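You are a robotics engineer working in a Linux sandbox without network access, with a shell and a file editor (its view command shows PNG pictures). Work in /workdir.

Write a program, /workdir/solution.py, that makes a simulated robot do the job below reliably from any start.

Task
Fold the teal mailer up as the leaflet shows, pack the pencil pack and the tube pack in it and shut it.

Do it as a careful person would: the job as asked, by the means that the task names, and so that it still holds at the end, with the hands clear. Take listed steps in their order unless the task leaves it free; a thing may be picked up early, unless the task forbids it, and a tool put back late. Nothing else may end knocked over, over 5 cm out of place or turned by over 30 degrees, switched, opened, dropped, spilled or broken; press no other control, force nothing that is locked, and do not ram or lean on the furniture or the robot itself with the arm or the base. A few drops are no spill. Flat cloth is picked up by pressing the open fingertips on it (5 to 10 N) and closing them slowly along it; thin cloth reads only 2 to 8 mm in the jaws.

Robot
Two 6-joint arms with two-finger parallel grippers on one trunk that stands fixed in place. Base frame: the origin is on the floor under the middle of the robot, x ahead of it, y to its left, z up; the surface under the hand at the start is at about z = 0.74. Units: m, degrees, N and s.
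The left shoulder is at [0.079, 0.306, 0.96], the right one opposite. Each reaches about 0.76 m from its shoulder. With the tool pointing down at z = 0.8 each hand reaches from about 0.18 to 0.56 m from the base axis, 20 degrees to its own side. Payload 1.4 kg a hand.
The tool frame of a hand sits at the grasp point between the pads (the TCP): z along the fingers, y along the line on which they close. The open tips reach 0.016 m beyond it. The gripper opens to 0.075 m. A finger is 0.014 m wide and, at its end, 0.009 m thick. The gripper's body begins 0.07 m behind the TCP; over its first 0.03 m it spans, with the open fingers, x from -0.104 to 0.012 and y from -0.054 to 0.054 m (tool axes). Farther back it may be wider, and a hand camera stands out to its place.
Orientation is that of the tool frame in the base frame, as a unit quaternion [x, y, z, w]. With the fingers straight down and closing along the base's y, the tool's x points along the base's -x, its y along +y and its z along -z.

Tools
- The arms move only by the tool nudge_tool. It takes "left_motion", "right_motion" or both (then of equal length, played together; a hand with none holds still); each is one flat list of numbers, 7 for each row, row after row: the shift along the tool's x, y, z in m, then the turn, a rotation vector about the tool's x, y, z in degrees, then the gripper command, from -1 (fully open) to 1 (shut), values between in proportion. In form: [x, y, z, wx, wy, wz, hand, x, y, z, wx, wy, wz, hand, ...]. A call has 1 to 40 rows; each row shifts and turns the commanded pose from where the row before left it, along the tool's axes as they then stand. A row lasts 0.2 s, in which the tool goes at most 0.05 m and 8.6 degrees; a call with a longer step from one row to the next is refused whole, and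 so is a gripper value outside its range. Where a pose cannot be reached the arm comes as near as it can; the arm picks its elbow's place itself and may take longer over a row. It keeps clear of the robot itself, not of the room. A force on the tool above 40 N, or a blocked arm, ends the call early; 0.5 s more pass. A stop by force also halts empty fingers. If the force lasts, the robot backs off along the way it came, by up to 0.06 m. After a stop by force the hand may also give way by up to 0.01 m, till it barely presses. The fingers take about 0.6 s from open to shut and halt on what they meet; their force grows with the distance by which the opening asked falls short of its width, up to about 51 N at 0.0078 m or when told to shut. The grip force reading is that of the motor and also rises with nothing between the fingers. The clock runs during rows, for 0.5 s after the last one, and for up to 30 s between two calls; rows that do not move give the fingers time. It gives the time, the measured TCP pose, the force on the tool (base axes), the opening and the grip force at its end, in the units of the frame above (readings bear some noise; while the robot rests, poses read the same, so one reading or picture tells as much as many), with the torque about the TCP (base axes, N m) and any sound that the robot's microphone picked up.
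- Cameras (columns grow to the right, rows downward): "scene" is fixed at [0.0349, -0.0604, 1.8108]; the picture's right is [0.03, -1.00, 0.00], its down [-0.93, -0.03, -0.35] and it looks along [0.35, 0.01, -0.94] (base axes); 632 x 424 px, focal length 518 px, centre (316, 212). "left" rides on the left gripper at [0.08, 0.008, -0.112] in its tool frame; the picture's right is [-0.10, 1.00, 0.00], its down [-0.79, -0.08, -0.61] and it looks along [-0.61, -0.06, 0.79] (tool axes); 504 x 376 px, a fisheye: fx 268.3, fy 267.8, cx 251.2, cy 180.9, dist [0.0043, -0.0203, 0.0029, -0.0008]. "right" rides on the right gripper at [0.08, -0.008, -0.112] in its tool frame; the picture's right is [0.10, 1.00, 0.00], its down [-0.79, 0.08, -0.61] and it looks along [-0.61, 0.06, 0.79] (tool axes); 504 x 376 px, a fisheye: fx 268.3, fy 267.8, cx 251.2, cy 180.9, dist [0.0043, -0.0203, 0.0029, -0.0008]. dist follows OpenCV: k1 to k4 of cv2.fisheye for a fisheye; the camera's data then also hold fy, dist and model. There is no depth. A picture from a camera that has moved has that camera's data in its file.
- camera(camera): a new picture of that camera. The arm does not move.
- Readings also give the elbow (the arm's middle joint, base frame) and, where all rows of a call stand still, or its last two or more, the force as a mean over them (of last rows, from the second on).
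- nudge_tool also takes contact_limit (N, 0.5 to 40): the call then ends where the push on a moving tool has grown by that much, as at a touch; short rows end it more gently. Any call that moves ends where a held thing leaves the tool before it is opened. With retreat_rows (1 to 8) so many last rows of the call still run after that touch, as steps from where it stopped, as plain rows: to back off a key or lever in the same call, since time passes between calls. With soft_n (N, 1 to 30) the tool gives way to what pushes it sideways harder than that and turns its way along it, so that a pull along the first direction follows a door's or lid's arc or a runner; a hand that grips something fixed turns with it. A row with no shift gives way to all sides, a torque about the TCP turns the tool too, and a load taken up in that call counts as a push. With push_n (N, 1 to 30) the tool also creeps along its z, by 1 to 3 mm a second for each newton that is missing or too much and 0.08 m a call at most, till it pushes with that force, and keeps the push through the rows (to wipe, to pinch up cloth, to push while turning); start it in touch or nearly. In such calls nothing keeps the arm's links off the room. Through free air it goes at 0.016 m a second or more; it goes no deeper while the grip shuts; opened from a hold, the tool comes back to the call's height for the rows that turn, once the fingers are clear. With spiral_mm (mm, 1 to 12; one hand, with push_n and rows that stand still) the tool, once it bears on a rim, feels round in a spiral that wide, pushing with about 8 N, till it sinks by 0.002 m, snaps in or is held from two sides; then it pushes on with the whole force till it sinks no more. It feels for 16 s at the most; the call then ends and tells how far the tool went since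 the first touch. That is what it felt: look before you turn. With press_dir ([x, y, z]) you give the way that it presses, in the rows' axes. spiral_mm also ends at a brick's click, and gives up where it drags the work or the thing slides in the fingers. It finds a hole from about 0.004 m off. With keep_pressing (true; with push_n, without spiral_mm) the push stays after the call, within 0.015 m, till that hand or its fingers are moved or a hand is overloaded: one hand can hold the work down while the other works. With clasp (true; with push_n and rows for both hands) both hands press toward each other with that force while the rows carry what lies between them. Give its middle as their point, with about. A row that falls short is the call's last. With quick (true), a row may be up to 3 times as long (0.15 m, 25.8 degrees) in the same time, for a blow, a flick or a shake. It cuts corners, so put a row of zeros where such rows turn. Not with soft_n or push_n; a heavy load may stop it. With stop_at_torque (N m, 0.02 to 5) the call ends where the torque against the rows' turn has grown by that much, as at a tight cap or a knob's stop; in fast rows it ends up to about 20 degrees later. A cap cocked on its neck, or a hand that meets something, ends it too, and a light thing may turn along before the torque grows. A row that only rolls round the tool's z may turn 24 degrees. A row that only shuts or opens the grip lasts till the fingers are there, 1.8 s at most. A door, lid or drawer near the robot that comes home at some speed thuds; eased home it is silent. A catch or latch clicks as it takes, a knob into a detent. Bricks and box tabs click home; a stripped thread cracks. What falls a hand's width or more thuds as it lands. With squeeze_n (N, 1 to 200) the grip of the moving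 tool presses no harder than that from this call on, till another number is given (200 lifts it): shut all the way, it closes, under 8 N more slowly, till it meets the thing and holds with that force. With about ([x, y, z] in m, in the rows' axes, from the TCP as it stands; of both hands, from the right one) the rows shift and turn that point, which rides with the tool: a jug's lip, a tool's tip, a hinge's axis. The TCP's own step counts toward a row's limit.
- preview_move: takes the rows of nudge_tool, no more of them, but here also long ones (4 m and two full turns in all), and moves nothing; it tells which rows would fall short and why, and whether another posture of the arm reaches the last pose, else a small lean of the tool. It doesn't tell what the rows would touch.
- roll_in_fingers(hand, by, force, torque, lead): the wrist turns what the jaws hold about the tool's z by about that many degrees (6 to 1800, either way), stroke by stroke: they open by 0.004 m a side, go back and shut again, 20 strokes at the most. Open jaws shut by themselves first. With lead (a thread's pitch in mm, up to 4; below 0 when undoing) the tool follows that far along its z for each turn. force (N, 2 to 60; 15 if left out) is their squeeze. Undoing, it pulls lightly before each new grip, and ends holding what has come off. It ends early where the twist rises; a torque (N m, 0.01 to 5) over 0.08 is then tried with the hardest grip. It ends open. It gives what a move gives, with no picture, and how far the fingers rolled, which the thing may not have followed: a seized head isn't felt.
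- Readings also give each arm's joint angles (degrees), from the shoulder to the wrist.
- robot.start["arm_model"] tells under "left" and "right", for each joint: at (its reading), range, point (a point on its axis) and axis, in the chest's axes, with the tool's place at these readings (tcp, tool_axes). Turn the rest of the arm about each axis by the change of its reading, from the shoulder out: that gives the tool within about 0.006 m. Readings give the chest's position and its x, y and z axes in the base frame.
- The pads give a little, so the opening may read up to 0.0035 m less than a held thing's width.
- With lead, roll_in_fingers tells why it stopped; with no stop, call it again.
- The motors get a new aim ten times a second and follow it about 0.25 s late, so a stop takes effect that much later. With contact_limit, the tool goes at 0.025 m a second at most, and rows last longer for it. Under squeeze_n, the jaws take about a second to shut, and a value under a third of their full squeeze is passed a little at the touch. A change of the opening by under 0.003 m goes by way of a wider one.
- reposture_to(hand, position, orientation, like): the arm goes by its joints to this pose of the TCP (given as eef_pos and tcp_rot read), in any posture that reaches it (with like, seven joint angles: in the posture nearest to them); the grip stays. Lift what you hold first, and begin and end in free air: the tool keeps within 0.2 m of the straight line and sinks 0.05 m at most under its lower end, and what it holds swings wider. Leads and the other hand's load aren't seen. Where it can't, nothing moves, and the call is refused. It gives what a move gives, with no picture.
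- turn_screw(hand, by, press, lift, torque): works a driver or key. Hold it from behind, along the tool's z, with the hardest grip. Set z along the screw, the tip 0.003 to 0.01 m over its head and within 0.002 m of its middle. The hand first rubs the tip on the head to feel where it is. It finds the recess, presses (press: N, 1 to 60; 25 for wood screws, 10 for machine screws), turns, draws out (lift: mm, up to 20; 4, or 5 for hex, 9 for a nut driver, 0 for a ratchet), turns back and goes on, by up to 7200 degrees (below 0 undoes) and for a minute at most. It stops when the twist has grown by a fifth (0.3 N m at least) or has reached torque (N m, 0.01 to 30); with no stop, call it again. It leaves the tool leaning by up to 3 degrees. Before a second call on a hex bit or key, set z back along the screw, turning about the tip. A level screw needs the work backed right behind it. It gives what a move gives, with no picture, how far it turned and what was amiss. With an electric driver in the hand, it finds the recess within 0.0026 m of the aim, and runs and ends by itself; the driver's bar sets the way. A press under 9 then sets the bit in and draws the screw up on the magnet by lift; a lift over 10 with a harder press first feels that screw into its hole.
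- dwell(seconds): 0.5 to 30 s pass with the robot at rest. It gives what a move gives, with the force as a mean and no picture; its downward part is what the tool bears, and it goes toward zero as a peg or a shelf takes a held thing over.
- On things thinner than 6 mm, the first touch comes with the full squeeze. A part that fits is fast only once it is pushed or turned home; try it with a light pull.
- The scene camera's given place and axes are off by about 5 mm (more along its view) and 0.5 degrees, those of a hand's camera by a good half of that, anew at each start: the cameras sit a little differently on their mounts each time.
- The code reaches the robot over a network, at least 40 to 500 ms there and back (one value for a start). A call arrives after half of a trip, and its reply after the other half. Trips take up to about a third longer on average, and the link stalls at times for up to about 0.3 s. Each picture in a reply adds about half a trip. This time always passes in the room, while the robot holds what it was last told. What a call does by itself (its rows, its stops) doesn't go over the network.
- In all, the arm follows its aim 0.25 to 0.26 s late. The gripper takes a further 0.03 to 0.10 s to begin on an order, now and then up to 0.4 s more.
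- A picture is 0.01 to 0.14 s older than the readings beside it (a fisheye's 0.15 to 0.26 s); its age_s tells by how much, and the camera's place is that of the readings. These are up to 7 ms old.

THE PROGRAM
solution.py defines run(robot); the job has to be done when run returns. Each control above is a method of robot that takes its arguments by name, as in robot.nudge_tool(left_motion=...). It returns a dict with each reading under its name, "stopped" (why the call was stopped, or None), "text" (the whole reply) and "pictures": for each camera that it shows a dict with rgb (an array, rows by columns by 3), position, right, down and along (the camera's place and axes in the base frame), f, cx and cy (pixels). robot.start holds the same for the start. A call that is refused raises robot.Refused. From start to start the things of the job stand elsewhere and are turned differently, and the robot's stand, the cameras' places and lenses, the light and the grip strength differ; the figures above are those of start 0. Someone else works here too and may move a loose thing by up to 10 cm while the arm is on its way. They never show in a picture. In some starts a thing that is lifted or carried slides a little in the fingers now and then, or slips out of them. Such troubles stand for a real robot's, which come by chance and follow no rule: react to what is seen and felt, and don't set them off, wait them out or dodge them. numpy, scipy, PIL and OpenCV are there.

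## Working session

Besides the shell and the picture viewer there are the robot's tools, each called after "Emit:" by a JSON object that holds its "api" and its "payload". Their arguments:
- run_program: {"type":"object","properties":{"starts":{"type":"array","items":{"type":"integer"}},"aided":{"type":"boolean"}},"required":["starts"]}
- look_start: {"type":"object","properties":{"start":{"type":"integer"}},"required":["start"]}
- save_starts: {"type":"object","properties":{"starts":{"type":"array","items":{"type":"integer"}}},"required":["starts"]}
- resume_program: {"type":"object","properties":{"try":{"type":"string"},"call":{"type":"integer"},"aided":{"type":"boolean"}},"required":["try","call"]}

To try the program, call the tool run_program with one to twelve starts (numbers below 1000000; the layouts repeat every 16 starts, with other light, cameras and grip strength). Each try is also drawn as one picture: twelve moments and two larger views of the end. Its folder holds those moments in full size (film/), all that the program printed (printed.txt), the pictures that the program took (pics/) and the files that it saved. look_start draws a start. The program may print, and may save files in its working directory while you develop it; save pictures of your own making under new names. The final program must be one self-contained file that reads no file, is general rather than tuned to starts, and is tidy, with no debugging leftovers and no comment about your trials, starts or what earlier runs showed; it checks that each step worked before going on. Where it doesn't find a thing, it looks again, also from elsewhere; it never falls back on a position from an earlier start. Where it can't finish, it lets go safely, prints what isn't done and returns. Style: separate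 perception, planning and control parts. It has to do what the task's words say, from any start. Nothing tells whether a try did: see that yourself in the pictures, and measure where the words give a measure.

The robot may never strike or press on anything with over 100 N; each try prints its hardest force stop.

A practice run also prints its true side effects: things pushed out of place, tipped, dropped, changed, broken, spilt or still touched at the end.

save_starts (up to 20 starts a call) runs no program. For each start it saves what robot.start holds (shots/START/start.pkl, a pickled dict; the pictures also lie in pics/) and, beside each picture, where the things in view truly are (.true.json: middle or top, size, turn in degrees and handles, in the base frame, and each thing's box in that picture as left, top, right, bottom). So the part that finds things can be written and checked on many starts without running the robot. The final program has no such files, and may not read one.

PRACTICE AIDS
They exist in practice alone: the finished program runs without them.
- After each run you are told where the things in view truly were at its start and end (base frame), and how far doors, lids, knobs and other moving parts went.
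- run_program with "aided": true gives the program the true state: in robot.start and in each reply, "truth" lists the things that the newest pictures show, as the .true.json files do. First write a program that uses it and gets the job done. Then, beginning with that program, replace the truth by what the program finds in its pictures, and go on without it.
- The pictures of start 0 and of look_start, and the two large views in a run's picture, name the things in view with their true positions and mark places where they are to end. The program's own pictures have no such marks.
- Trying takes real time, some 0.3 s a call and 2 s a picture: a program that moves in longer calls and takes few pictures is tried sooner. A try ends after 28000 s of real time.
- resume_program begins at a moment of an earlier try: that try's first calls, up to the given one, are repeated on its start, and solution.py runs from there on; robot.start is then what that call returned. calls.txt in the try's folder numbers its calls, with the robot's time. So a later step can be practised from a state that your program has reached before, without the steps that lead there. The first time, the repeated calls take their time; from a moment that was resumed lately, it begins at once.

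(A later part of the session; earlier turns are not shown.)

View /workdir/tmp/leaf.png

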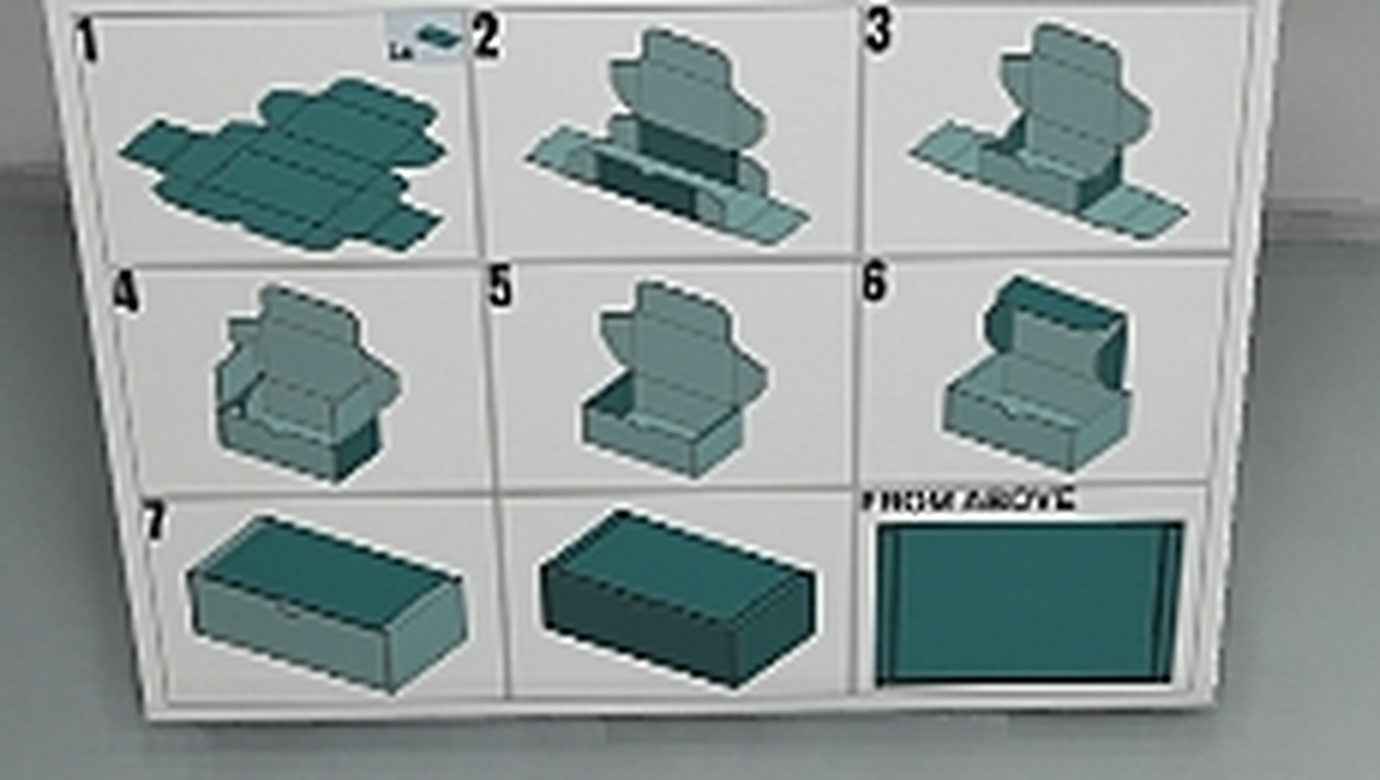

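View /workdir/tmp/blank.png

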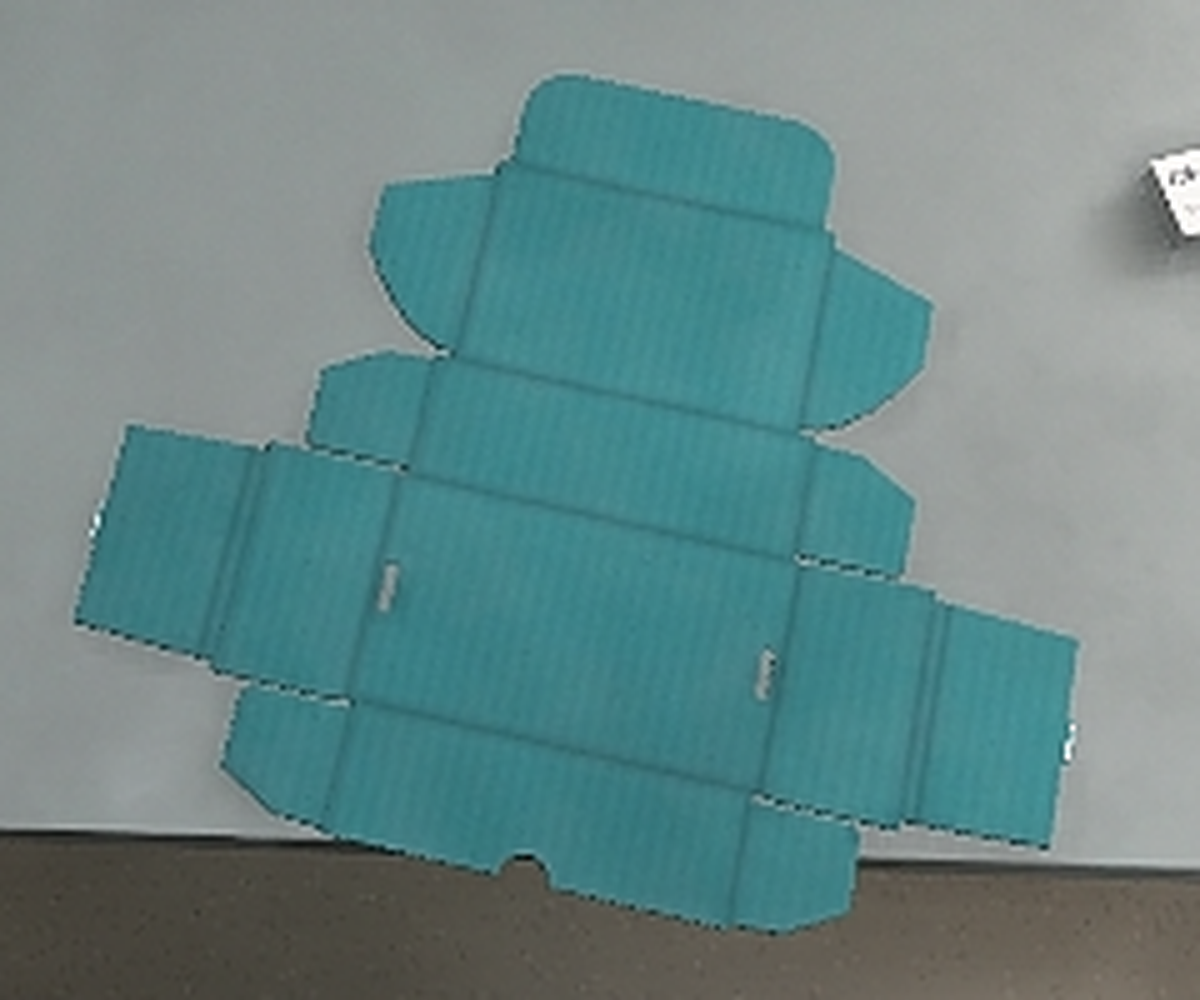

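View /workdir/tmp/all0.png

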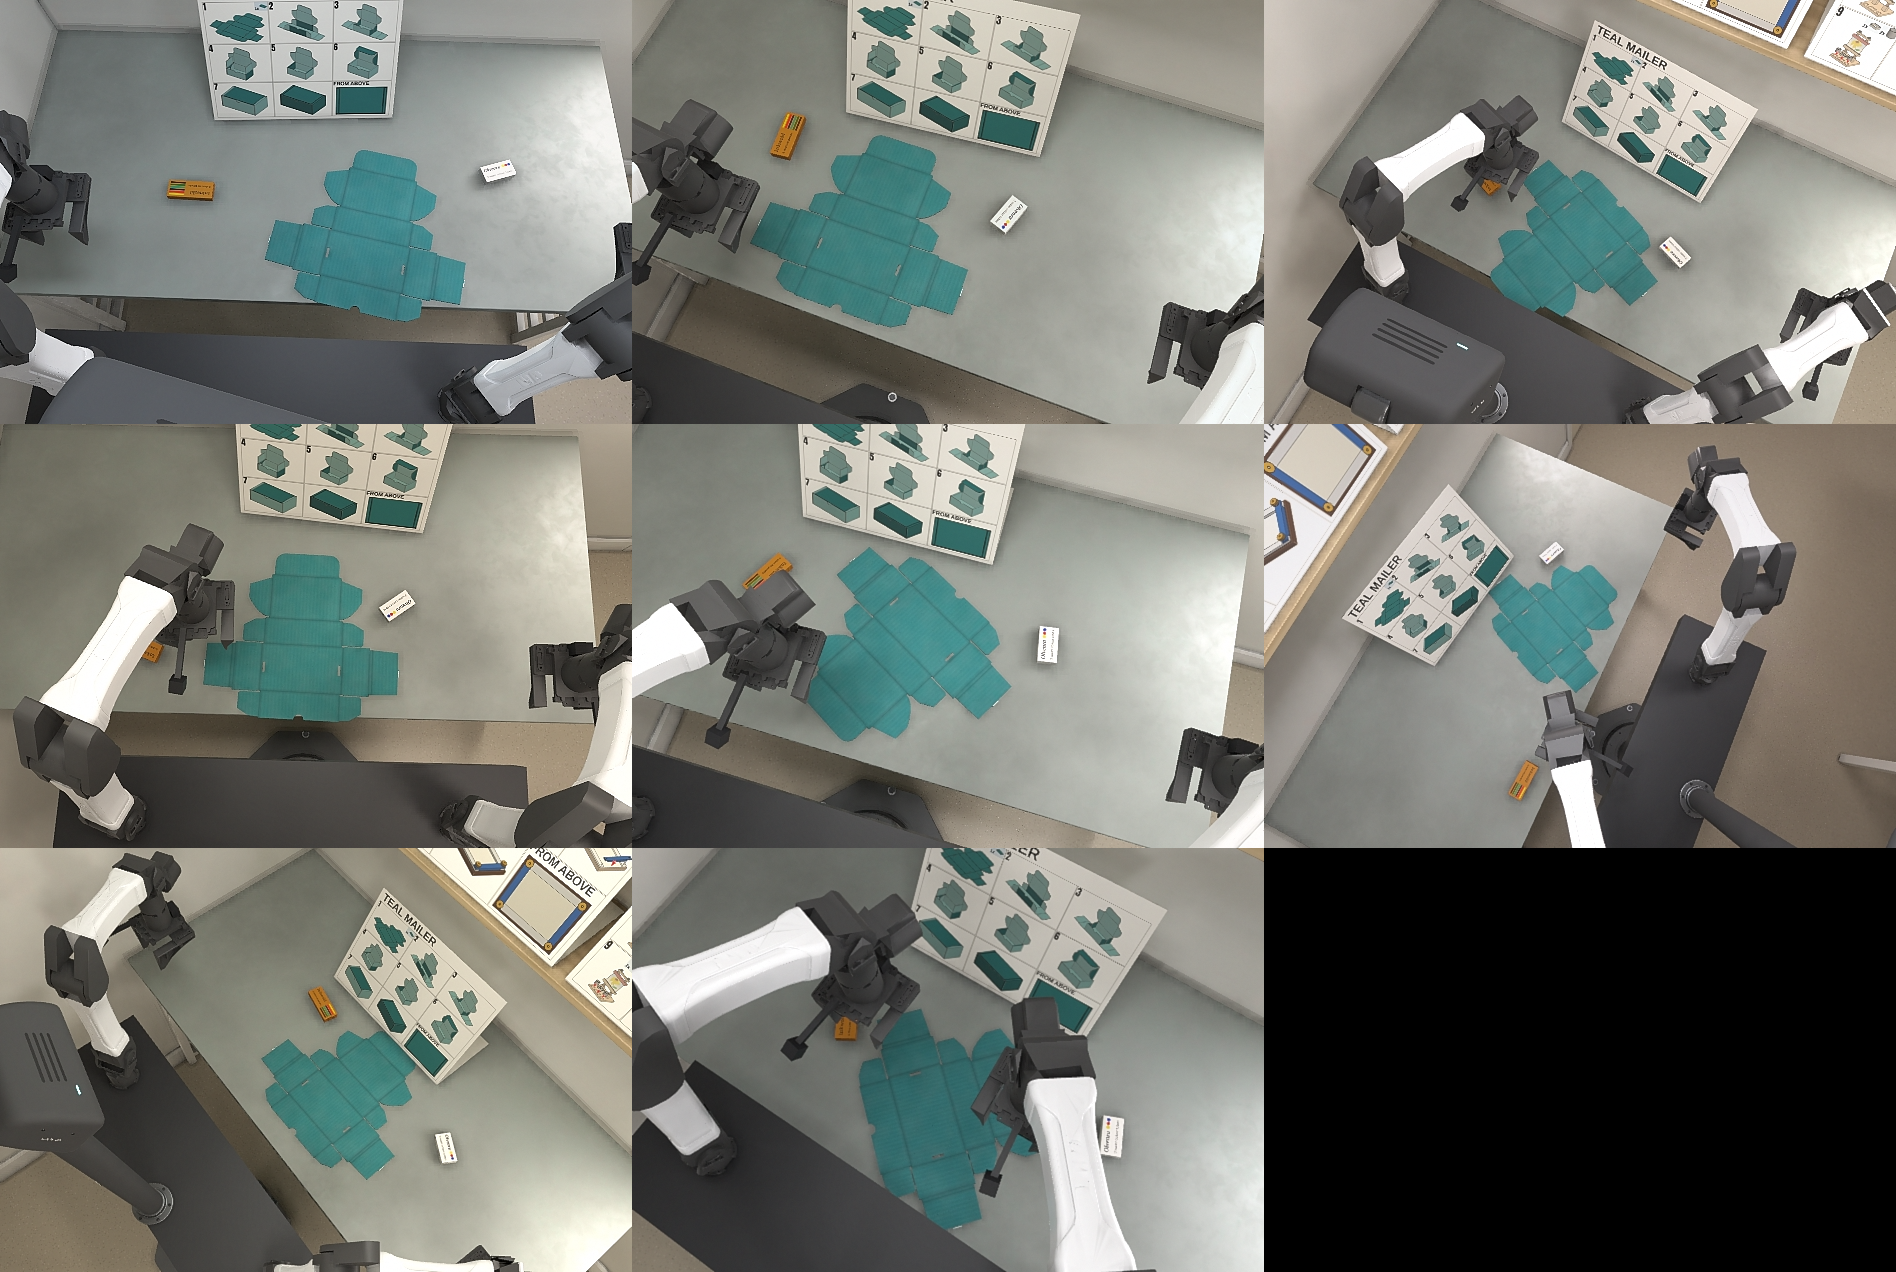

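View /workdir/tmp/all1.png

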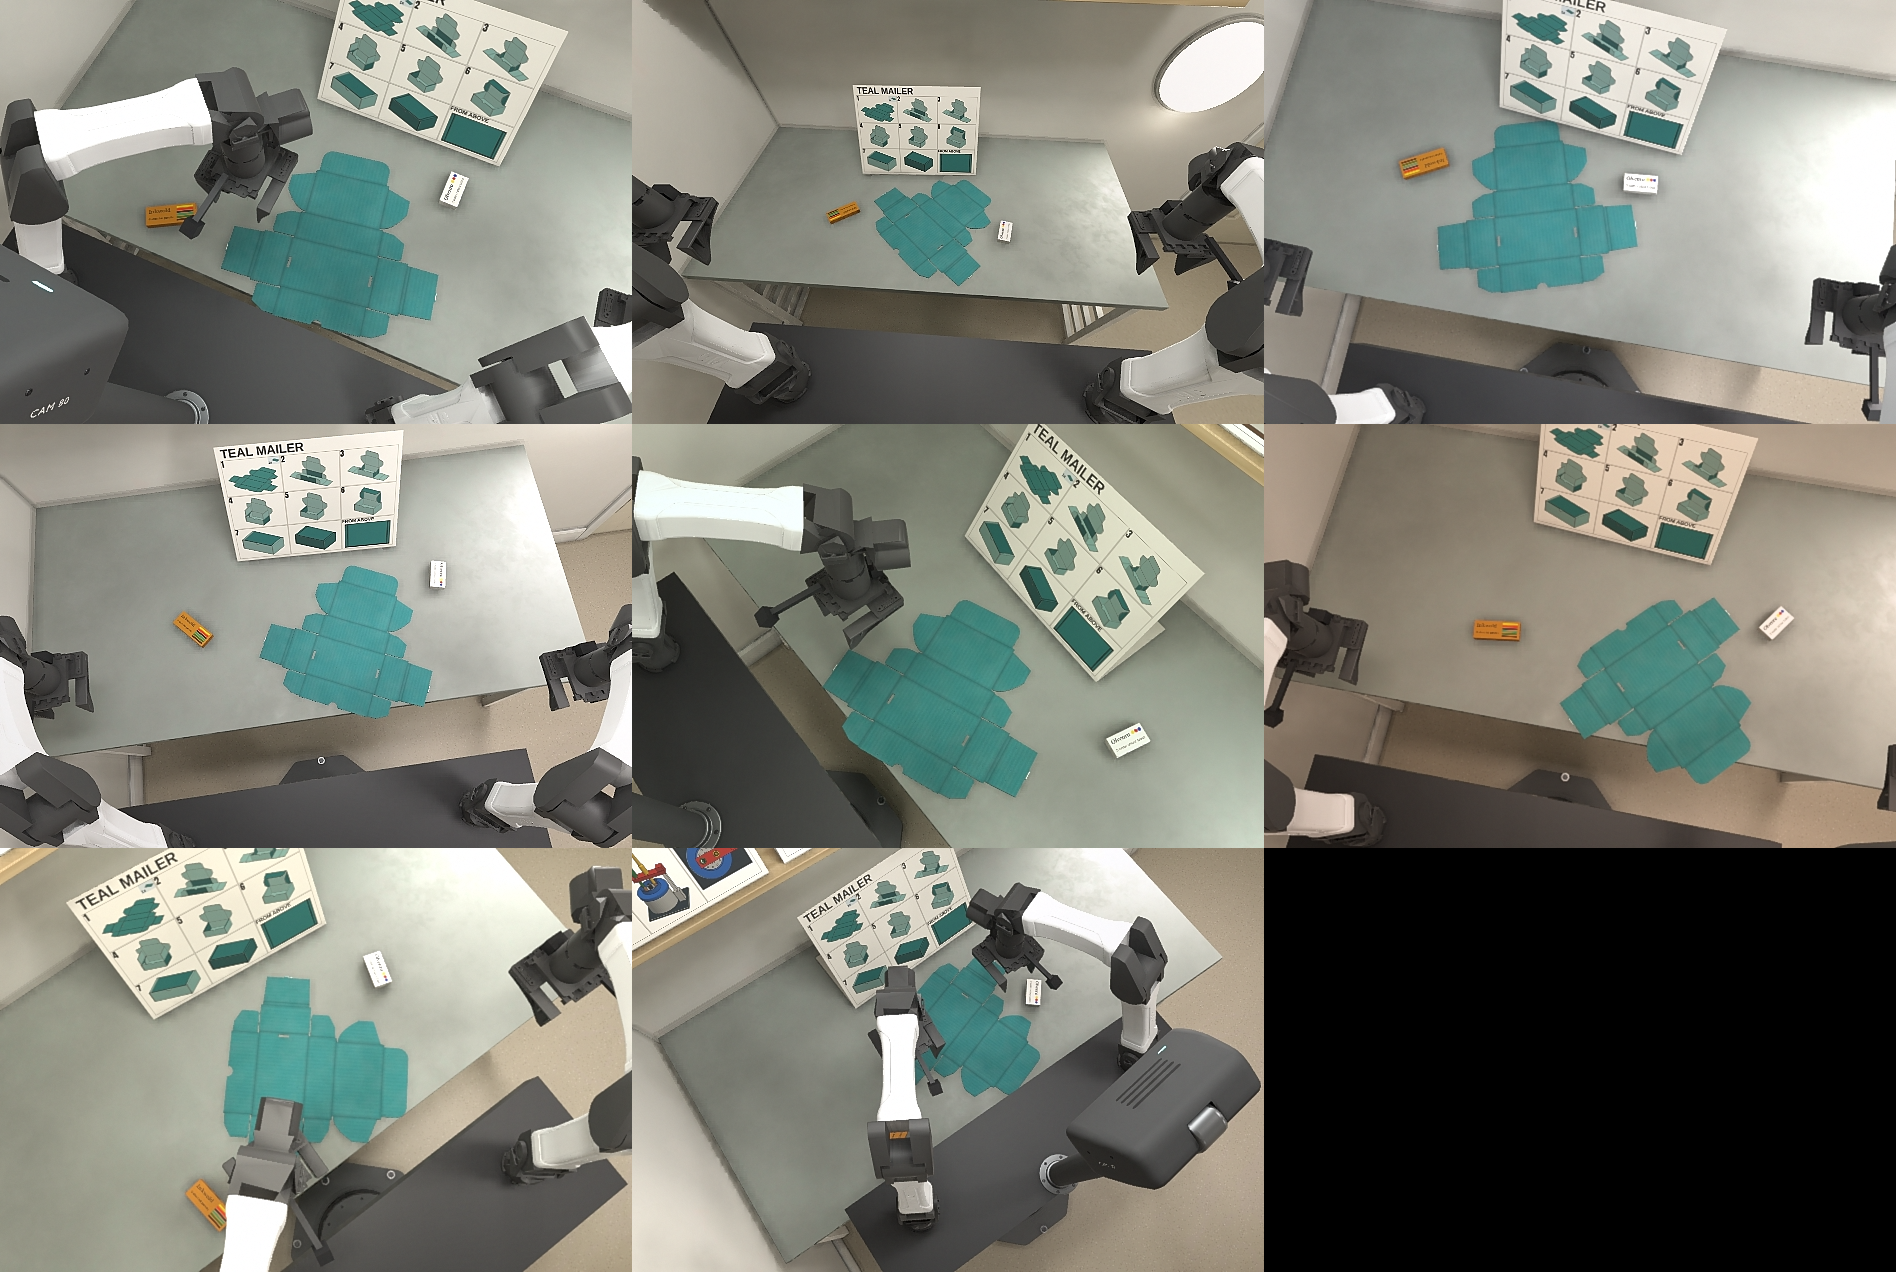

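```bash
cd /workdir; python3 -c "
import json,pickle,numpy as np
names=set()
for i in range(16):
    T={}
    for c in ['scene','left','right']:
        for t in json.load(open(f'shots/{i}/pics/000_{c}.true.json'))['things']: T[t['name']]=t
    names|=set(T)
    d=pickle.load(open(f'shots/{i}/start.pkl','rb'))
    print(i,'L',d['left_eef_pos'],d['left_tcp_rot'],'R',d['right_eef_pos'],d['right_tcp_rot'],'chest',d['chest position'], 'cam',d['pictures']['scene']['position'],d['pictures']['scene']['f'])
    for n in T:
        if 'moves' not in T[n]: print('    ',n,{k:v for k,v in T[n].items() if k not in('name','box')})
print(names)
"
```

```text
0 L [0.3016, 0.3904, 0.9533] [-0.003, 1.0, 0.001, -0.005] R [0.247, -0.6028, 0.9544] [0.002, 1.0, -0.01, 0.006] chest [-0.0001, 0.0001, 0.96] cam [ 0.0349 -0.0604  1.8108] 518.2
     teal mailer {'centre': [0.343, -0.154, 0.741], 'size': [0.176, 0.103, 0.003], 'yaw': -101.0, 'tilt': 0, 'foot_top_z': [0.74, 0.743]}
     pencil pack {'centre': [0.491, 0.234, 0.748], 'size': [0.1, 0.04, 0.017], 'yaw': 89.0, 'tilt': 0, 'foot_top_z': [0.74, 0.757]}
     teal mailer inside {'top': [0.347, -0.155, 0.743], 'size': [0.132, 0.076], 'yaw': -101.0}
     tube pack {'centre': [0.56, -0.453, 0.748], 'size': [0.072, 0.038, 0.017], 'yaw': -72.0, 'tilt': 0, 'foot_top_z': [0.74, 0.757]}
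1 L [0.3344, 0.263, 0.9526] [0.0, 1.0, 0.004, 0.005] R [0.3597, -0.4776, 0.9543] [0.001, 1.0, -0.014, 0.004] chest [0.0001, 0.0001, 0.96] cam [ 0.2105 -0.1667  1.7733] 553.6
     teal mailer {'centre': [0.432, 0.087, 0.741], 'size': [0.176, 0.103, 0.003], 'yaw': -90.0, 'tilt': 0, 'foot_top_z': [0.74, 0.743]}
     pencil pack {'centre': [0.622, 0.324, 0.748], 'size': [0.1, 0.04, 0.017], 'yaw': 5.0, 'tilt': 0, 'foot_top_z': [0.74, 0.757]}
     teal mailer inside {'top': [0.436, 0.087, 0.743], 'size': [0.132, 0.076], 'yaw': -90.0}
     tube pack {'centre': [0.609, -0.161, 0.748], 'size': [0.072, 0.038, 0.017], 'yaw': 160.0, 'tilt': 0, 'foot_top_z': [0.74, 0.757]}
2 L [0.3473, 0.1893, 0.9544] [0.002, 1.0, -0.005, 0.005] R [0.3349, -0.5153, 0.955] [0.004, 1.0, -0.01, 0.003] chest [0.0001, 0.0001, 0.9598] cam [ 0.0421 -0.1655  2.1339] 582.5
     teal mailer {'centre': [0.414, -0.002, 0.741], 'size': [0.176, 0.103, 0.003], 'yaw': 67.0, 'tilt': 0, 'foot_top_z': [0.74, 0.743]}
     pencil pack {'centre': [0.414, 0.299, 0.748], 'size': [0.1, 0.04, 0.017], 'yaw': 69.0, 'tilt': 0, 'foot_top_z': [0.74, 0.757]}
     teal mailer inside {'top': [0.411, -0.001, 0.743], 'size': [0.132, 0.076], 'yaw': 67.0}
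     tube pack {'centre': [0.459, -0.219, 0.748], 'size': [0.072, 0.038, 0.017], 'yaw': 69.0, 'tilt': 0, 'foot_top_z': [0.74, 0.757]}
3 L [0.3619, 0.1601, 0.9539] [0.0, 1.0, -0.01, 0.005] R [0.274, -0.4497, 0.9506] [0.003, 1.0, -0.004, -0.005] chest [0.0001, 0.0002, 0.9599] cam [ 0.2167 -0.0368  1.8273] 500.8
     teal mailer {'centre': [0.352, -0.003, 0.741], 'size': [0.176, 0.103, 0.003], 'yaw': -92.0, 'tilt': 0, 'foot_top_z': [0.74, 0.743]}
     pencil pack {'centre': [0.392, 0.351, 0.748], 'size': [0.1, 0.04, 0.017], 'yaw': 69.0, 'tilt': 0, 'foot_top_z': [0.74, 0.757]}
     teal mailer inside {'top': [0.356, -0.003, 0.743], 'size': [0.132, 0.076], 'yaw': -92.0}
     tube pack {'centre': [0.495, -0.21, 0.748], 'size': [0.072, 0.038, 0.017], 'yaw': 126.0, 'tilt': 0, 'foot_top_z': [0.74, 0.757]}
4 L [0.3109, 0.1181, 0.9542] [0.003, 1.0, -0.006, 0.0] R [0.3186, -0.5331, 0.9561] [0.001, 1.0, -0.011, 0.004] chest [0.0001, 0.0001, 0.96] cam [ 0.2181 -0.1886  1.788 ] 545.2
     teal mailer {'centre': [0.532, -0.037, 0.741], 'size': [0.176, 0.103, 0.003], 'yaw': 60.0, 'tilt': 0, 'foot_top_z': [0.74, 0.743]}
     pencil pack {'centre': [0.551, 0.3, 0.748], 'size': [0.1, 0.04, 0.017], 'yaw': 153.0, 'tilt': 0, 'foot_top_z': [0.74, 0.757]}
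     teal mailer inside {'top': [0.528, -0.036, 0.743], 'size': [0.132, 0.076], 'yaw': 60.0}
     tube pack {'centre': [0.566, -0.289, 0.748], 'size': [0.072, 0.038, 0.017], 'yaw': 9.0, 'tilt': 0, 'foot_top_z': [0.74, 0.757]}
5 L [0.2759, -0.0039, 0.955] [0.004, 1.0, -0.003, 0.01] R [0.2265, -0.607, 0.9537] [0.003, 1.0, -0.007, 0.003] chest [0.0, -0.0001, 0.96] cam [ 0.3146 -0.0565  1.8596] 369.8
     teal mailer {'centre': [0.521, -0.236, 0.742], 'size': [0.176, 0.103, 0.003], 'yaw': 157.0, 'tilt': 0, 'foot_top_z': [0.74, 0.743]}
     pencil pack {'centre': [0.375, 0.171, 0.748], 'size': [0.1, 0.04, 0.017], 'yaw': 87.0, 'tilt': 0, 'foot_top_z': [0.74, 0.757]}
     teal mailer inside {'top': [0.519, -0.239, 0.743], 'size': [0.132, 0.076], 'yaw': 157.0}
     tube pack {'centre': [0.605, -0.475, 0.748], 'size': [0.072, 0.038, 0.017], 'yaw': 69.0, 'tilt': 0, 'foot_top_z': [0.74, 0.757]}
6 L [0.2705, 0.4504, 1.0053] [-0.003, 1.0, 0.01, -0.005] R [0.3151, -0.5419, 0.9558] [0.002, 1.0, -0.008, 0.004] chest [0.0001, 0.0001, 0.9599] cam [ 0.0788 -0.4099  2.1451] 582.5
     teal mailer {'centre': [0.419, -0.023, 0.742], 'size': [0.176, 0.103, 0.003], 'yaw': -88.0, 'tilt': 0, 'foot_top_z': [0.74, 0.743]}
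     pencil pack {'centre': [0.596, 0.212, 0.748], 'size': [0.1, 0.04, 0.017], 'yaw': -102.0, 'tilt': 0, 'foot_top_z': [0.74, 0.757]}
     teal mailer inside {'top': [0.423, -0.023, 0.743], 'size': [0.132, 0.076], 'yaw': -88.0}
     tube pack {'centre': [0.58, -0.294, 0.748], 'size': [0.072, 0.038, 0.017], 'yaw': -120.0, 'tilt': 0, 'foot_top_z': [0.74, 0.757]}
7 L [0.3369, 0.2022, 0.9545] [0.001, 1.0, 0.008, -0.008] R [0.3269, -0.0806, 0.9546] [-0.002, 1.0, -0.001, 0.01] chest [0.0001, 0.0, 0.96] cam [ 0.1658 -0.0779  1.731 ] 534.0
     teal mailer {'centre': [0.317, 0.066, 0.741], 'size': [0.176, 0.103, 0.003], 'yaw': -131.0, 'tilt': 0, 'foot_top_z': [0.74, 0.743]}
     pencil pack {'centre': [0.396, 0.304, 0.748], 'size': [0.1, 0.04, 0.017], 'yaw': 31.0, 'tilt': 0, 'foot_top_z': [0.74, 0.757]}
     teal mailer inside {'top': [0.32, 0.063, 0.743], 'size': [0.132, 0.076], 'yaw': -131.0}
     tube pack {'centre': [0.466, -0.244, 0.748], 'size': [0.072, 0.038, 0.017], 'yaw': 23.0, 'tilt': 0, 'foot_top_z': [0.74, 0.757]}
8 L [0.2737, 0.0354, 0.9896] [0.002, 1.0, -0.002, 0.01] R [0.273, -0.5777, 0.9538] [0.003, 1.0, -0.008, 0.004] chest [0.0002, -0.0001, 0.96] cam [ 0.0195 -0.2064  1.8003] 558.7
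     teal mailer {'centre': [0.302, -0.113, 0.741], 'size': [0.176, 0.103, 0.003], 'yaw': -81.0, 'tilt': 0, 'foot_top_z': [0.74, 0.743]}
     pencil pack {'centre': [0.283, 0.226, 0.748], 'size': [0.1, 0.04, 0.017], 'yaw': -61.0, 'tilt': 0, 'foot_top_z': [0.74, 0.757]}
     teal mailer inside {'top': [0.306, -0.112, 0.743], 'size': [0.132, 0.076], 'yaw': -81.0}
     tube pack {'centre': [0.562, -0.282, 0.748], 'size': [0.072, 0.038, 0.017], 'yaw': -2.0, 'tilt': 0, 'foot_top_z': [0.74, 0.757]}
9 L [0.2289, 0.5039, 1.0257] [-0.004, 1.0, 0.002, 0.0] R [0.2912, -0.4208, 0.9865] [0.001, 1.0, -0.007, -0.003] chest [0.0001, -0.0002, 0.9598] cam [0.0293 0.0051 1.4934] 279.1
     teal mailer {'centre': [0.497, 0.101, 0.741], 'size': [0.176, 0.103, 0.003], 'yaw': -133.0, 'tilt': 0, 'foot_top_z': [0.74, 0.743]}
     pencil pack {'centre': [0.546, 0.373, 0.748], 'size': [0.1, 0.04, 0.017], 'yaw': 124.0, 'tilt': 0, 'foot_top_z': [0.74, 0.757]}
     teal mailer inside {'top': [0.5, 0.098, 0.743], 'size': [0.132, 0.076], 'yaw': -133.0}
     tube pack {'centre': [0.508, -0.16, 0.748], 'size': [0.072, 0.038, 0.017], 'yaw': -11.0, 'tilt': 0, 'foot_top_z': [0.74, 0.757]}
10 L [0.2024, 0.519, 1.0001] [-0.001, 1.0, 0.006, 0.005] R [0.3006, -0.3907, 0.9514] [0.003, 1.0, -0.004, -0.008] chest [0.0001, 0.0, 0.9601] cam [0.2375 0.0208 1.8567] 535.1
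     teal mailer {'centre': [0.434, 0.147, 0.742], 'size': [0.176, 0.103, 0.003], 'yaw': -73.0, 'tilt': 0, 'foot_top_z': [0.74, 0.743]}
     pencil pack {'centre': [0.55, 0.419, 0.748], 'size': [0.1, 0.04, 0.017], 'yaw': 118.0, 'tilt': 0, 'foot_top_z': [0.74, 0.757]}
     teal mailer inside {'top': [0.438, 0.148, 0.743], 'size': [0.132, 0.076], 'yaw': -73.0}
     tube pack {'centre': [0.585, -0.052, 0.748], 'size': [0.072, 0.038, 0.017], 'yaw': -85.0, 'tilt': 0, 'foot_top_z': [0.74, 0.757]}
11 L [0.3578, 0.4783, 0.954] [-0.003, 1.0, 0.011, 0.004] R [0.2353, -0.4961, 0.974] [0.003, 1.0, -0.005, -0.004] chest [0.0, -0.0001, 0.9599] cam [ 1.7880e-01 -8.0000e-04  1.8585e+00] 463.9
     teal mailer {'centre': [0.42, -0.096, 0.741], 'size': [0.176, 0.103, 0.003], 'yaw': -115.0, 'tilt': 0, 'foot_top_z': [0.74, 0.743]}
     pencil pack {'centre': [0.562, 0.269, 0.748], 'size': [0.1, 0.04, 0.017], 'yaw': -137.0, 'tilt': 0, 'foot_top_z': [0.74, 0.757]}
     teal mailer inside {'top': [0.424, -0.098, 0.743], 'size': [0.132, 0.076], 'yaw': -115.0}
     tube pack {'centre': [0.618, -0.369, 0.748], 'size': [0.072, 0.038, 0.017], 'yaw': 166.0, 'tilt': 0, 'foot_top_z': [0.74, 0.757]}
12 L [0.3193, 0.0932, 0.9551] [0.003, 1.0, -0.008, 0.001] R [0.3024, -0.5543, 0.9543] [0.002, 1.0, -0.007, 0.006] chest [-0.0002, -0.0, 0.9602] cam [ 0.1934 -0.3233  1.7931] 572.6
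     teal mailer {'centre': [0.364, -0.069, 0.741], 'size': [0.176, 0.103, 0.003], 'yaw': -70.0, 'tilt': 0, 'foot_top_z': [0.74, 0.743]}
     pencil pack {'centre': [0.457, 0.299, 0.748], 'size': [0.1, 0.04, 0.017], 'yaw': 68.0, 'tilt': 0, 'foot_top_z': [0.74, 0.757]}
     teal mailer inside {'top': [0.367, -0.068, 0.743], 'size': [0.132, 0.076], 'yaw': -70.0}
     tube pack {'centre': [0.619, -0.341, 0.748], 'size': [0.072, 0.038, 0.017], 'yaw': -15.0, 'tilt': 0, 'foot_top_z': [0.74, 0.757]}
13 L [0.299, 0.3977, 0.9521] [-0.003, 1.0, 0.007, -0.008] R [0.2529, -0.5939, 0.9555] [0.002, 1.0, -0.008, 0.005] chest [-0.0001, 0.0001, 0.96] cam [ 0.1999 -0.07    1.8707] 531.5
     teal mailer {'centre': [0.47, -0.169, 0.741], 'size': [0.176, 0.103, 0.003], 'yaw': 135.0, 'tilt': 0, 'foot_top_z': [0.74, 0.743]}
     pencil pack {'centre': [0.485, 0.175, 0.748], 'size': [0.1, 0.04, 0.017], 'yaw': -83.0, 'tilt': 0, 'foot_top_z': [0.74, 0.757]}
     teal mailer inside {'top': [0.467, -0.172, 0.743], 'size': [0.132, 0.076], 'yaw': 135.0}
     tube pack {'centre': [0.61, -0.422, 0.748], 'size': [0.072, 0.038, 0.017], 'yaw': -37.0, 'tilt': 0, 'foot_top_z': [0.74, 0.757]}
14 L [0.272, 0.0457, 0.9537] [0.002, 1.0, 0.0, 0.009] R [0.2375, -0.4898, 0.9854] [0.001, 1.0, -0.004, 0.0] chest [0.0001, -0.0, 0.96] cam [ 0.2826 -0.0089  1.8261] 534.1
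     teal mailer {'centre': [0.467, -0.059, 0.741], 'size': [0.176, 0.103, 0.003], 'yaw': 139.0, 'tilt': 0, 'foot_top_z': [0.74, 0.743]}
     pencil pack {'centre': [0.339, 0.201, 0.748], 'size': [0.1, 0.04, 0.017], 'yaw': -173.0, 'tilt': 0, 'foot_top_z': [0.74, 0.757]}
     teal mailer inside {'top': [0.464, -0.063, 0.743], 'size': [0.132, 0.076], 'yaw': 139.0}
     tube pack {'centre': [0.526, -0.356, 0.748], 'size': [0.072, 0.038, 0.017], 'yaw': 163.0, 'tilt': 0, 'foot_top_z': [0.74, 0.757]}
15 L [0.3087, 0.1261, 0.9917] [0.001, 1.0, -0.006, 0.002] R [0.3571, -0.1699, 0.9549] [-0.002, 1.0, 0.007, 0.005] chest [-0.0003, -0.0, 0.9599] cam [0.0242 0.2414 2.0577] 529.7
     teal mailer {'centre': [0.437, -0.029, 0.741], 'size': [0.176, 0.103, 0.003], 'yaw': 108.0, 'tilt': 0, 'foot_top_z': [0.74, 0.743]}
     pencil pack {'centre': [0.243, 0.261, 0.748], 'size': [0.1, 0.04, 0.017], 'yaw': 123.0, 'tilt': 0, 'foot_top_z': [0.74, 0.757]}
     teal mailer inside {'top': [0.433, -0.03, 0.743], 'size': [0.132, 0.076], 'yaw': 108.0}
     tube pack {'centre': [0.362, -0.258, 0.748], 'size': [0.072, 0.038, 0.017], 'yaw': 140.0, 'tilt': 0, 'foot_top_z': [0.74, 0.757]}
{'teal mailer left front ear', 'teal mailer right outer wall', 'teal mailer right front ear', 'teal mailer tuck flap', 'teal mailer right lid wing', 'tube pack', 'teal mailer right wall top', 'teal mailer right inner wall', 'teal mailer left inner wall', 'teal mailer left lid wing', 'teal mailer left back ear', 'teal mailer left outer wall', 'teal mailer lid', 'teal mailer back wall', 'teal mailer', 'teal mailer front wall', 'teal mailer inside', 'teal mailer right back ear', 'teal mailer left wall top', 'pencil pack'}
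```

Emit:
{"api": "look_start", "payload": {"start": 4}}

```text
time: 0.0
left_eef_pos: [0.3109, 0.1181, 0.9542]
left_tcp_rot: [0.003, 1.0, -0.006, 0.0]
left_force: [0.3, 0.7, -0.1]
left_ft_torque: [-0.03, -0.01, -0.02]
left_gripper_width: 0.075
left_gripper_force: 0.2
left_joint angles: [31.4, 16.2, 0.0, 91.9, 71.6, 89.4, 31.2]
left_elbow: [0.1419, 0.2508, 1.2139]
right_eef_pos: [0.3186, -0.5331, 0.9561]
right_tcp_rot: [0.001, 1.0, -0.011, 0.004]
right_force: [0.7, 0.5, -0.2]
right_ft_torque: [0.01, 0.0, 0.0]
right_gripper_width: 0.075
right_gripper_force: 0.1
right_joint angles: [-37.3, 23.6, 0.0, 81.4, 74.0, 90.8, -37.2]
right_elbow: [0.1613, -0.374, 1.2036]
chest position: [0.0001, 0.0001, 0.96]
chest axes: [[1.0, 0.0, 0.0], [0.0, 1.0, 0.0], [0.0, 0.0, 1.0]]
pictures: runs/002_start4/pics/000_scene.png, runs/002_start4/pics/000_right.png, runs/002_start4/pics/000_left.png
```

```bash
cd /workdir; python3 -c "
import json,pickle,numpy as np
# parts in mailer frame
acc={}
for i in range(16):
    T={}
    for c in ['scene','left','right']:
        for t in json.load(open(f'shots/{i}/pics/000_{c}.true.json'))['things']: T[t['name']]=t
    m=T['teal mailer']; a=np.radians(m['yaw']); R=np.array([[np.cos(a),-np.sin(a),0],[np.sin(a),np.cos(a),0],[0,0,1]]); c=np.array(m['centre']); c[2]=.74
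    print(i,len(T),[n[12:] for n in T if 'moves' in T[n]])
    for n,t in T.items():
        if 'moves' in t:
            acc.setdefault(n,[]).append(np.r_[R.T@(np.array(t['centre'])-c),R.T@(np.array(t['pivot'])-c),R.T@np.array(t['axis']), R.T@(np.array(t['handles'][0])-c) if 'handles' in t else [0,0,0],t['now'],t['shut_open']])
np.set_printoptions(precision=4,suppress=True,linewidth=200)
for n,v in acc.items(): print(n[12:].ljust(18),len(v),np.mean(v,0))
"
```

```text
0 11 ['right inner wall', 'right wall top', 'right outer wall', 'right front ear', 'right back ear', 'left inner wall', 'right lid wing']
1 16 ['left front ear', 'left inner wall', 'left wall top', 'left outer wall', 'front wall', 'left back ear', 'back wall', 'left lid wing', 'right front ear', 'right outer wall', 'lid', 'right back ear']
2 16 ['right lid wing', 'right back ear', 'right wall top', 'right inner wall', 'right outer wall', 'lid', 'back wall', 'tuck flap', 'right front ear', 'left lid wing', 'front wall', 'left back ear']
3 16 ['left inner wall', 'left wall top', 'left outer wall', 'left back ear', 'left front ear', 'left lid wing', 'back wall', 'front wall', 'lid', 'right inner wall', 'tuck flap', 'right back ear']
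4 16 ['tuck flap', 'lid', 'right lid wing', 'left lid wing', 'back wall', 'right back ear', 'left back ear', 'right outer wall', 'right wall top', 'left outer wall', 'right inner wall', 'left wall top']
5 15 ['right inner wall', 'right wall top', 'right front ear', 'right outer wall', 'tuck flap', 'right back ear', 'right lid wing', 'front wall', 'lid', 'back wall', 'left lid wing']
6 8 ['left inner wall', 'right inner wall', 'left wall top', 'right wall top']
7 16 ['left front ear', 'right back ear', 'right lid wing', 'left outer wall', 'left wall top', 'left inner wall', 'right outer wall', 'back wall', 'right wall top', 'front wall', 'lid', 'right inner wall']
8 16 ['left wall top', 'left inner wall', 'left outer wall', 'left front ear', 'left back ear', 'left lid wing', 'front wall', 'back wall', 'lid', 'right inner wall', 'right outer wall', 'right front ear']
9 4 []
10 9 ['left inner wall', 'left wall top', 'left front ear', 'left outer wall', 'left back ear']
11 10 ['right inner wall', 'right wall top', 'right outer wall', 'right back ear', 'right front ear', 'right lid wing']
12 16 ['left inner wall', 'left wall top', 'left outer wall', 'left back ear', 'left front ear', 'left lid wing', 'back wall', 'front wall', 'lid', 'tuck flap', 'right back ear', 'right outer wall']
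13 9 ['tuck flap', 'left lid wing', 'lid', 'left back ear', 'right lid wing']
14 16 ['right inner wall', 'right wall top', 'right outer wall', 'right back ear', 'right lid wing', 'right front ear', 'back wall', 'lid', 'front wall', 'tuck flap', 'left back ear', 'left lid wing']
15 16 ['left back ear', 'left lid wing', 'lid', 'back wall', 'left outer wall', 'left wall top', 'left inner wall', 'right inner wall', 'right back ear', 'right wall top', 'tuck flap', 'right outer wall']
right inner wall   11 [ 0.1813  0.0001  0.0012  0.1531  0.0001  0.0012 -0.     -0.9998  0.      0.2022  0.      0.0012  0.     90.      0.    ]
right wall top     9 [ 0.1499  0.      0.0012  0.1464  0.      0.0012 -0.0009 -0.9994  0.      0.      0.      0.      0.     90.      0.    ]
right outer wall   11 [ 0.1175  0.0002  0.0011  0.0883  0.      0.0011 -0.0002 -0.9997  0.      0.      0.      0.      0.     90.      0.    ]
right front ear    7 [ 0.1074 -0.079   0.0011  0.0849 -0.0811  0.0011  0.0004 -0.9993  0.      0.1246 -0.0752  0.0011  0.     90.      0.    ]
right back ear     11 [ 0.1073  0.0792  0.0011  0.0849  0.0814  0.0011 -0.     -0.9995  0.      0.1243  0.0755  0.0011  0.     90.      0.    ]
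left inner wall    9 [-0.1811  0.0003  0.0012 -0.1529  0.0003  0.0012  0.0018  1.0005  0.     -0.2021  0.0003  0.0012  0.     90.      0.    ]
right lid wing     8 [ 0.098   0.1599  0.0011  0.0769  0.1578  0.0011 -0.0006 -0.9998  0.      0.118   0.17    0.0011  0.     90.      0.    ]
left front ear     6 [-0.1072 -0.0789  0.0012 -0.0847 -0.0814  0.0012  0.0006  1.0008  0.     -0.1242 -0.075   0.0012  0.     90.      0.    ]
left wall top      9 [-0.1498  0.0003  0.0012 -0.1462  0.0002  0.0012  0.0006  1.0009  0.      0.      0.      0.      0.     90.      0.    ]
left outer wall    8 [-0.1172  0.0002  0.0011 -0.0882  0.0001  0.0011  0.      1.0009  0.      0.      0.      0.      0.     90.      0.    ]
front wall         8 [ 0.0004 -0.0802  0.0011  0.0003 -0.0515  0.0011 -0.9996 -0.0023  0.      0.      0.      0.      0.     90.      0.    ]
left back ear      10 [-0.1076  0.0787  0.001  -0.0849  0.0811  0.001  -0.0024  1.0008  0.     -0.1247  0.075   0.001   0.     90.      0.    ]
back wall          10 [-0.0001  0.0808  0.0011 -0.0001  0.0515  0.0011  0.9999  0.0021  0.      0.      0.      0.      0.     90.      0.    ]
left lid wing      10 [-0.0985  0.1595  0.0011 -0.0775  0.1575  0.0011 -0.0028  1.0004  0.     -0.1185  0.1696  0.0011  0.     90.      0.    ]
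lid                11 [-0.0002  0.1596  0.0011 -0.0001  0.1095  0.0011  1.0003  0.002   0.      0.      0.      0.     -0.0091 90.      0.    ]
tuck flap          8 [-0.0006  0.2345  0.0011 -0.0004  0.2091  0.0011  1.0002  0.003   0.     -0.0007  0.2524  0.0011  0.     90.      0.    ]
```

View /workdir/runs/002_start4/pics/000_scene.png

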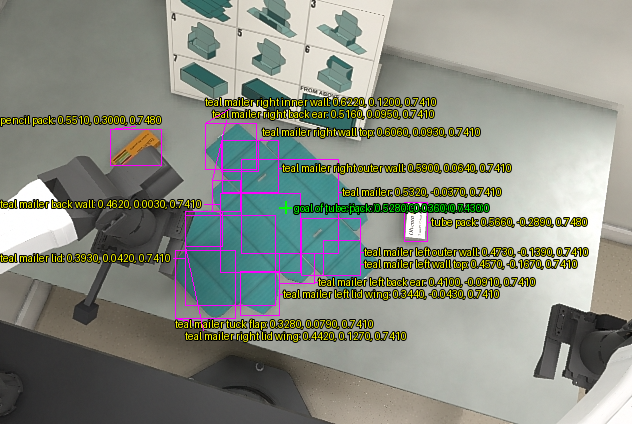

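```bash
cd /workdir; pip list 2>/dev/null | head -40; which gcc g++ cc; cat > solution.py <<'EOF'
import numpy as np, time, os, sys
def run(robot):
    print(os.getcwd(), os.listdir('.'), sys.version)
    print([m for m in dir(robot) if not m.startswith('_')])
    def show(tag,r,t0):
        print('---',tag,'wall',round(time.time()-t0,2),'keys',list(r.keys()),'pics',list(r.get('pictures',{}).keys()))
        print(r['text'])
        print('truth' in r and [t['name'] for t in r['truth']])
    t0=time.time(); r=robot.nudge_tool(left_motion=[0,0,0.02,0,0,0,1]*3); show('down',r,t0)
    t0=time.time(); r=robot.nudge_tool(left_motion=[0,0,0,0,0,0,1]*3); show('still',r,t0)
    t0=time.time(); r=robot.nudge_tool(left_motion=[0,0,0,0,0,0,1]*3); show('still',r,t0)
    t0=time.time(); r=robot.nudge_tool(left_motion=[0,0,-0.02,0,0,0,1]*3); show('up',r,t0)
    t0=time.time(); r=robot.camera(camera='scene'); show('cam',r,t0)
    t0=time.time(); r=robot.preview_move(left_motion=[0,0,0.5,0,0,0,1, -0.6,0,0,0,0,0,1]); show('prev',r,t0)
    t0=time.time(); r=robot.dwell(seconds=1); show('dwell',r,t0)
    t0=time.time(); r=robot.nudge_tool(left_motion=[0,0,0.01,0,0,0,1]*25,contact_limit=3); show('touch',r,t0)
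    t0=time.time(); r=robot.dwell(seconds=1); show('dwell',r,t0)
    t0=time.time(); r=robot.nudge_tool(left_motion=[0,0,-0.02,0,0,0,1]*3); show('up',r,t0)
EOF
```

```text
which: no gcc in (/usr/local/sbin:/usr/local/bin:/usr/sbin:/usr/bin:/sbin:/bin)
which: no g++ in (/usr/local/sbin:/usr/local/bin:/usr/sbin:/usr/bin:/sbin:/bin)
which: no cc in (/usr/local/sbin:/usr/local/bin:/usr/sbin:/usr/bin:/sbin:/bin)
```

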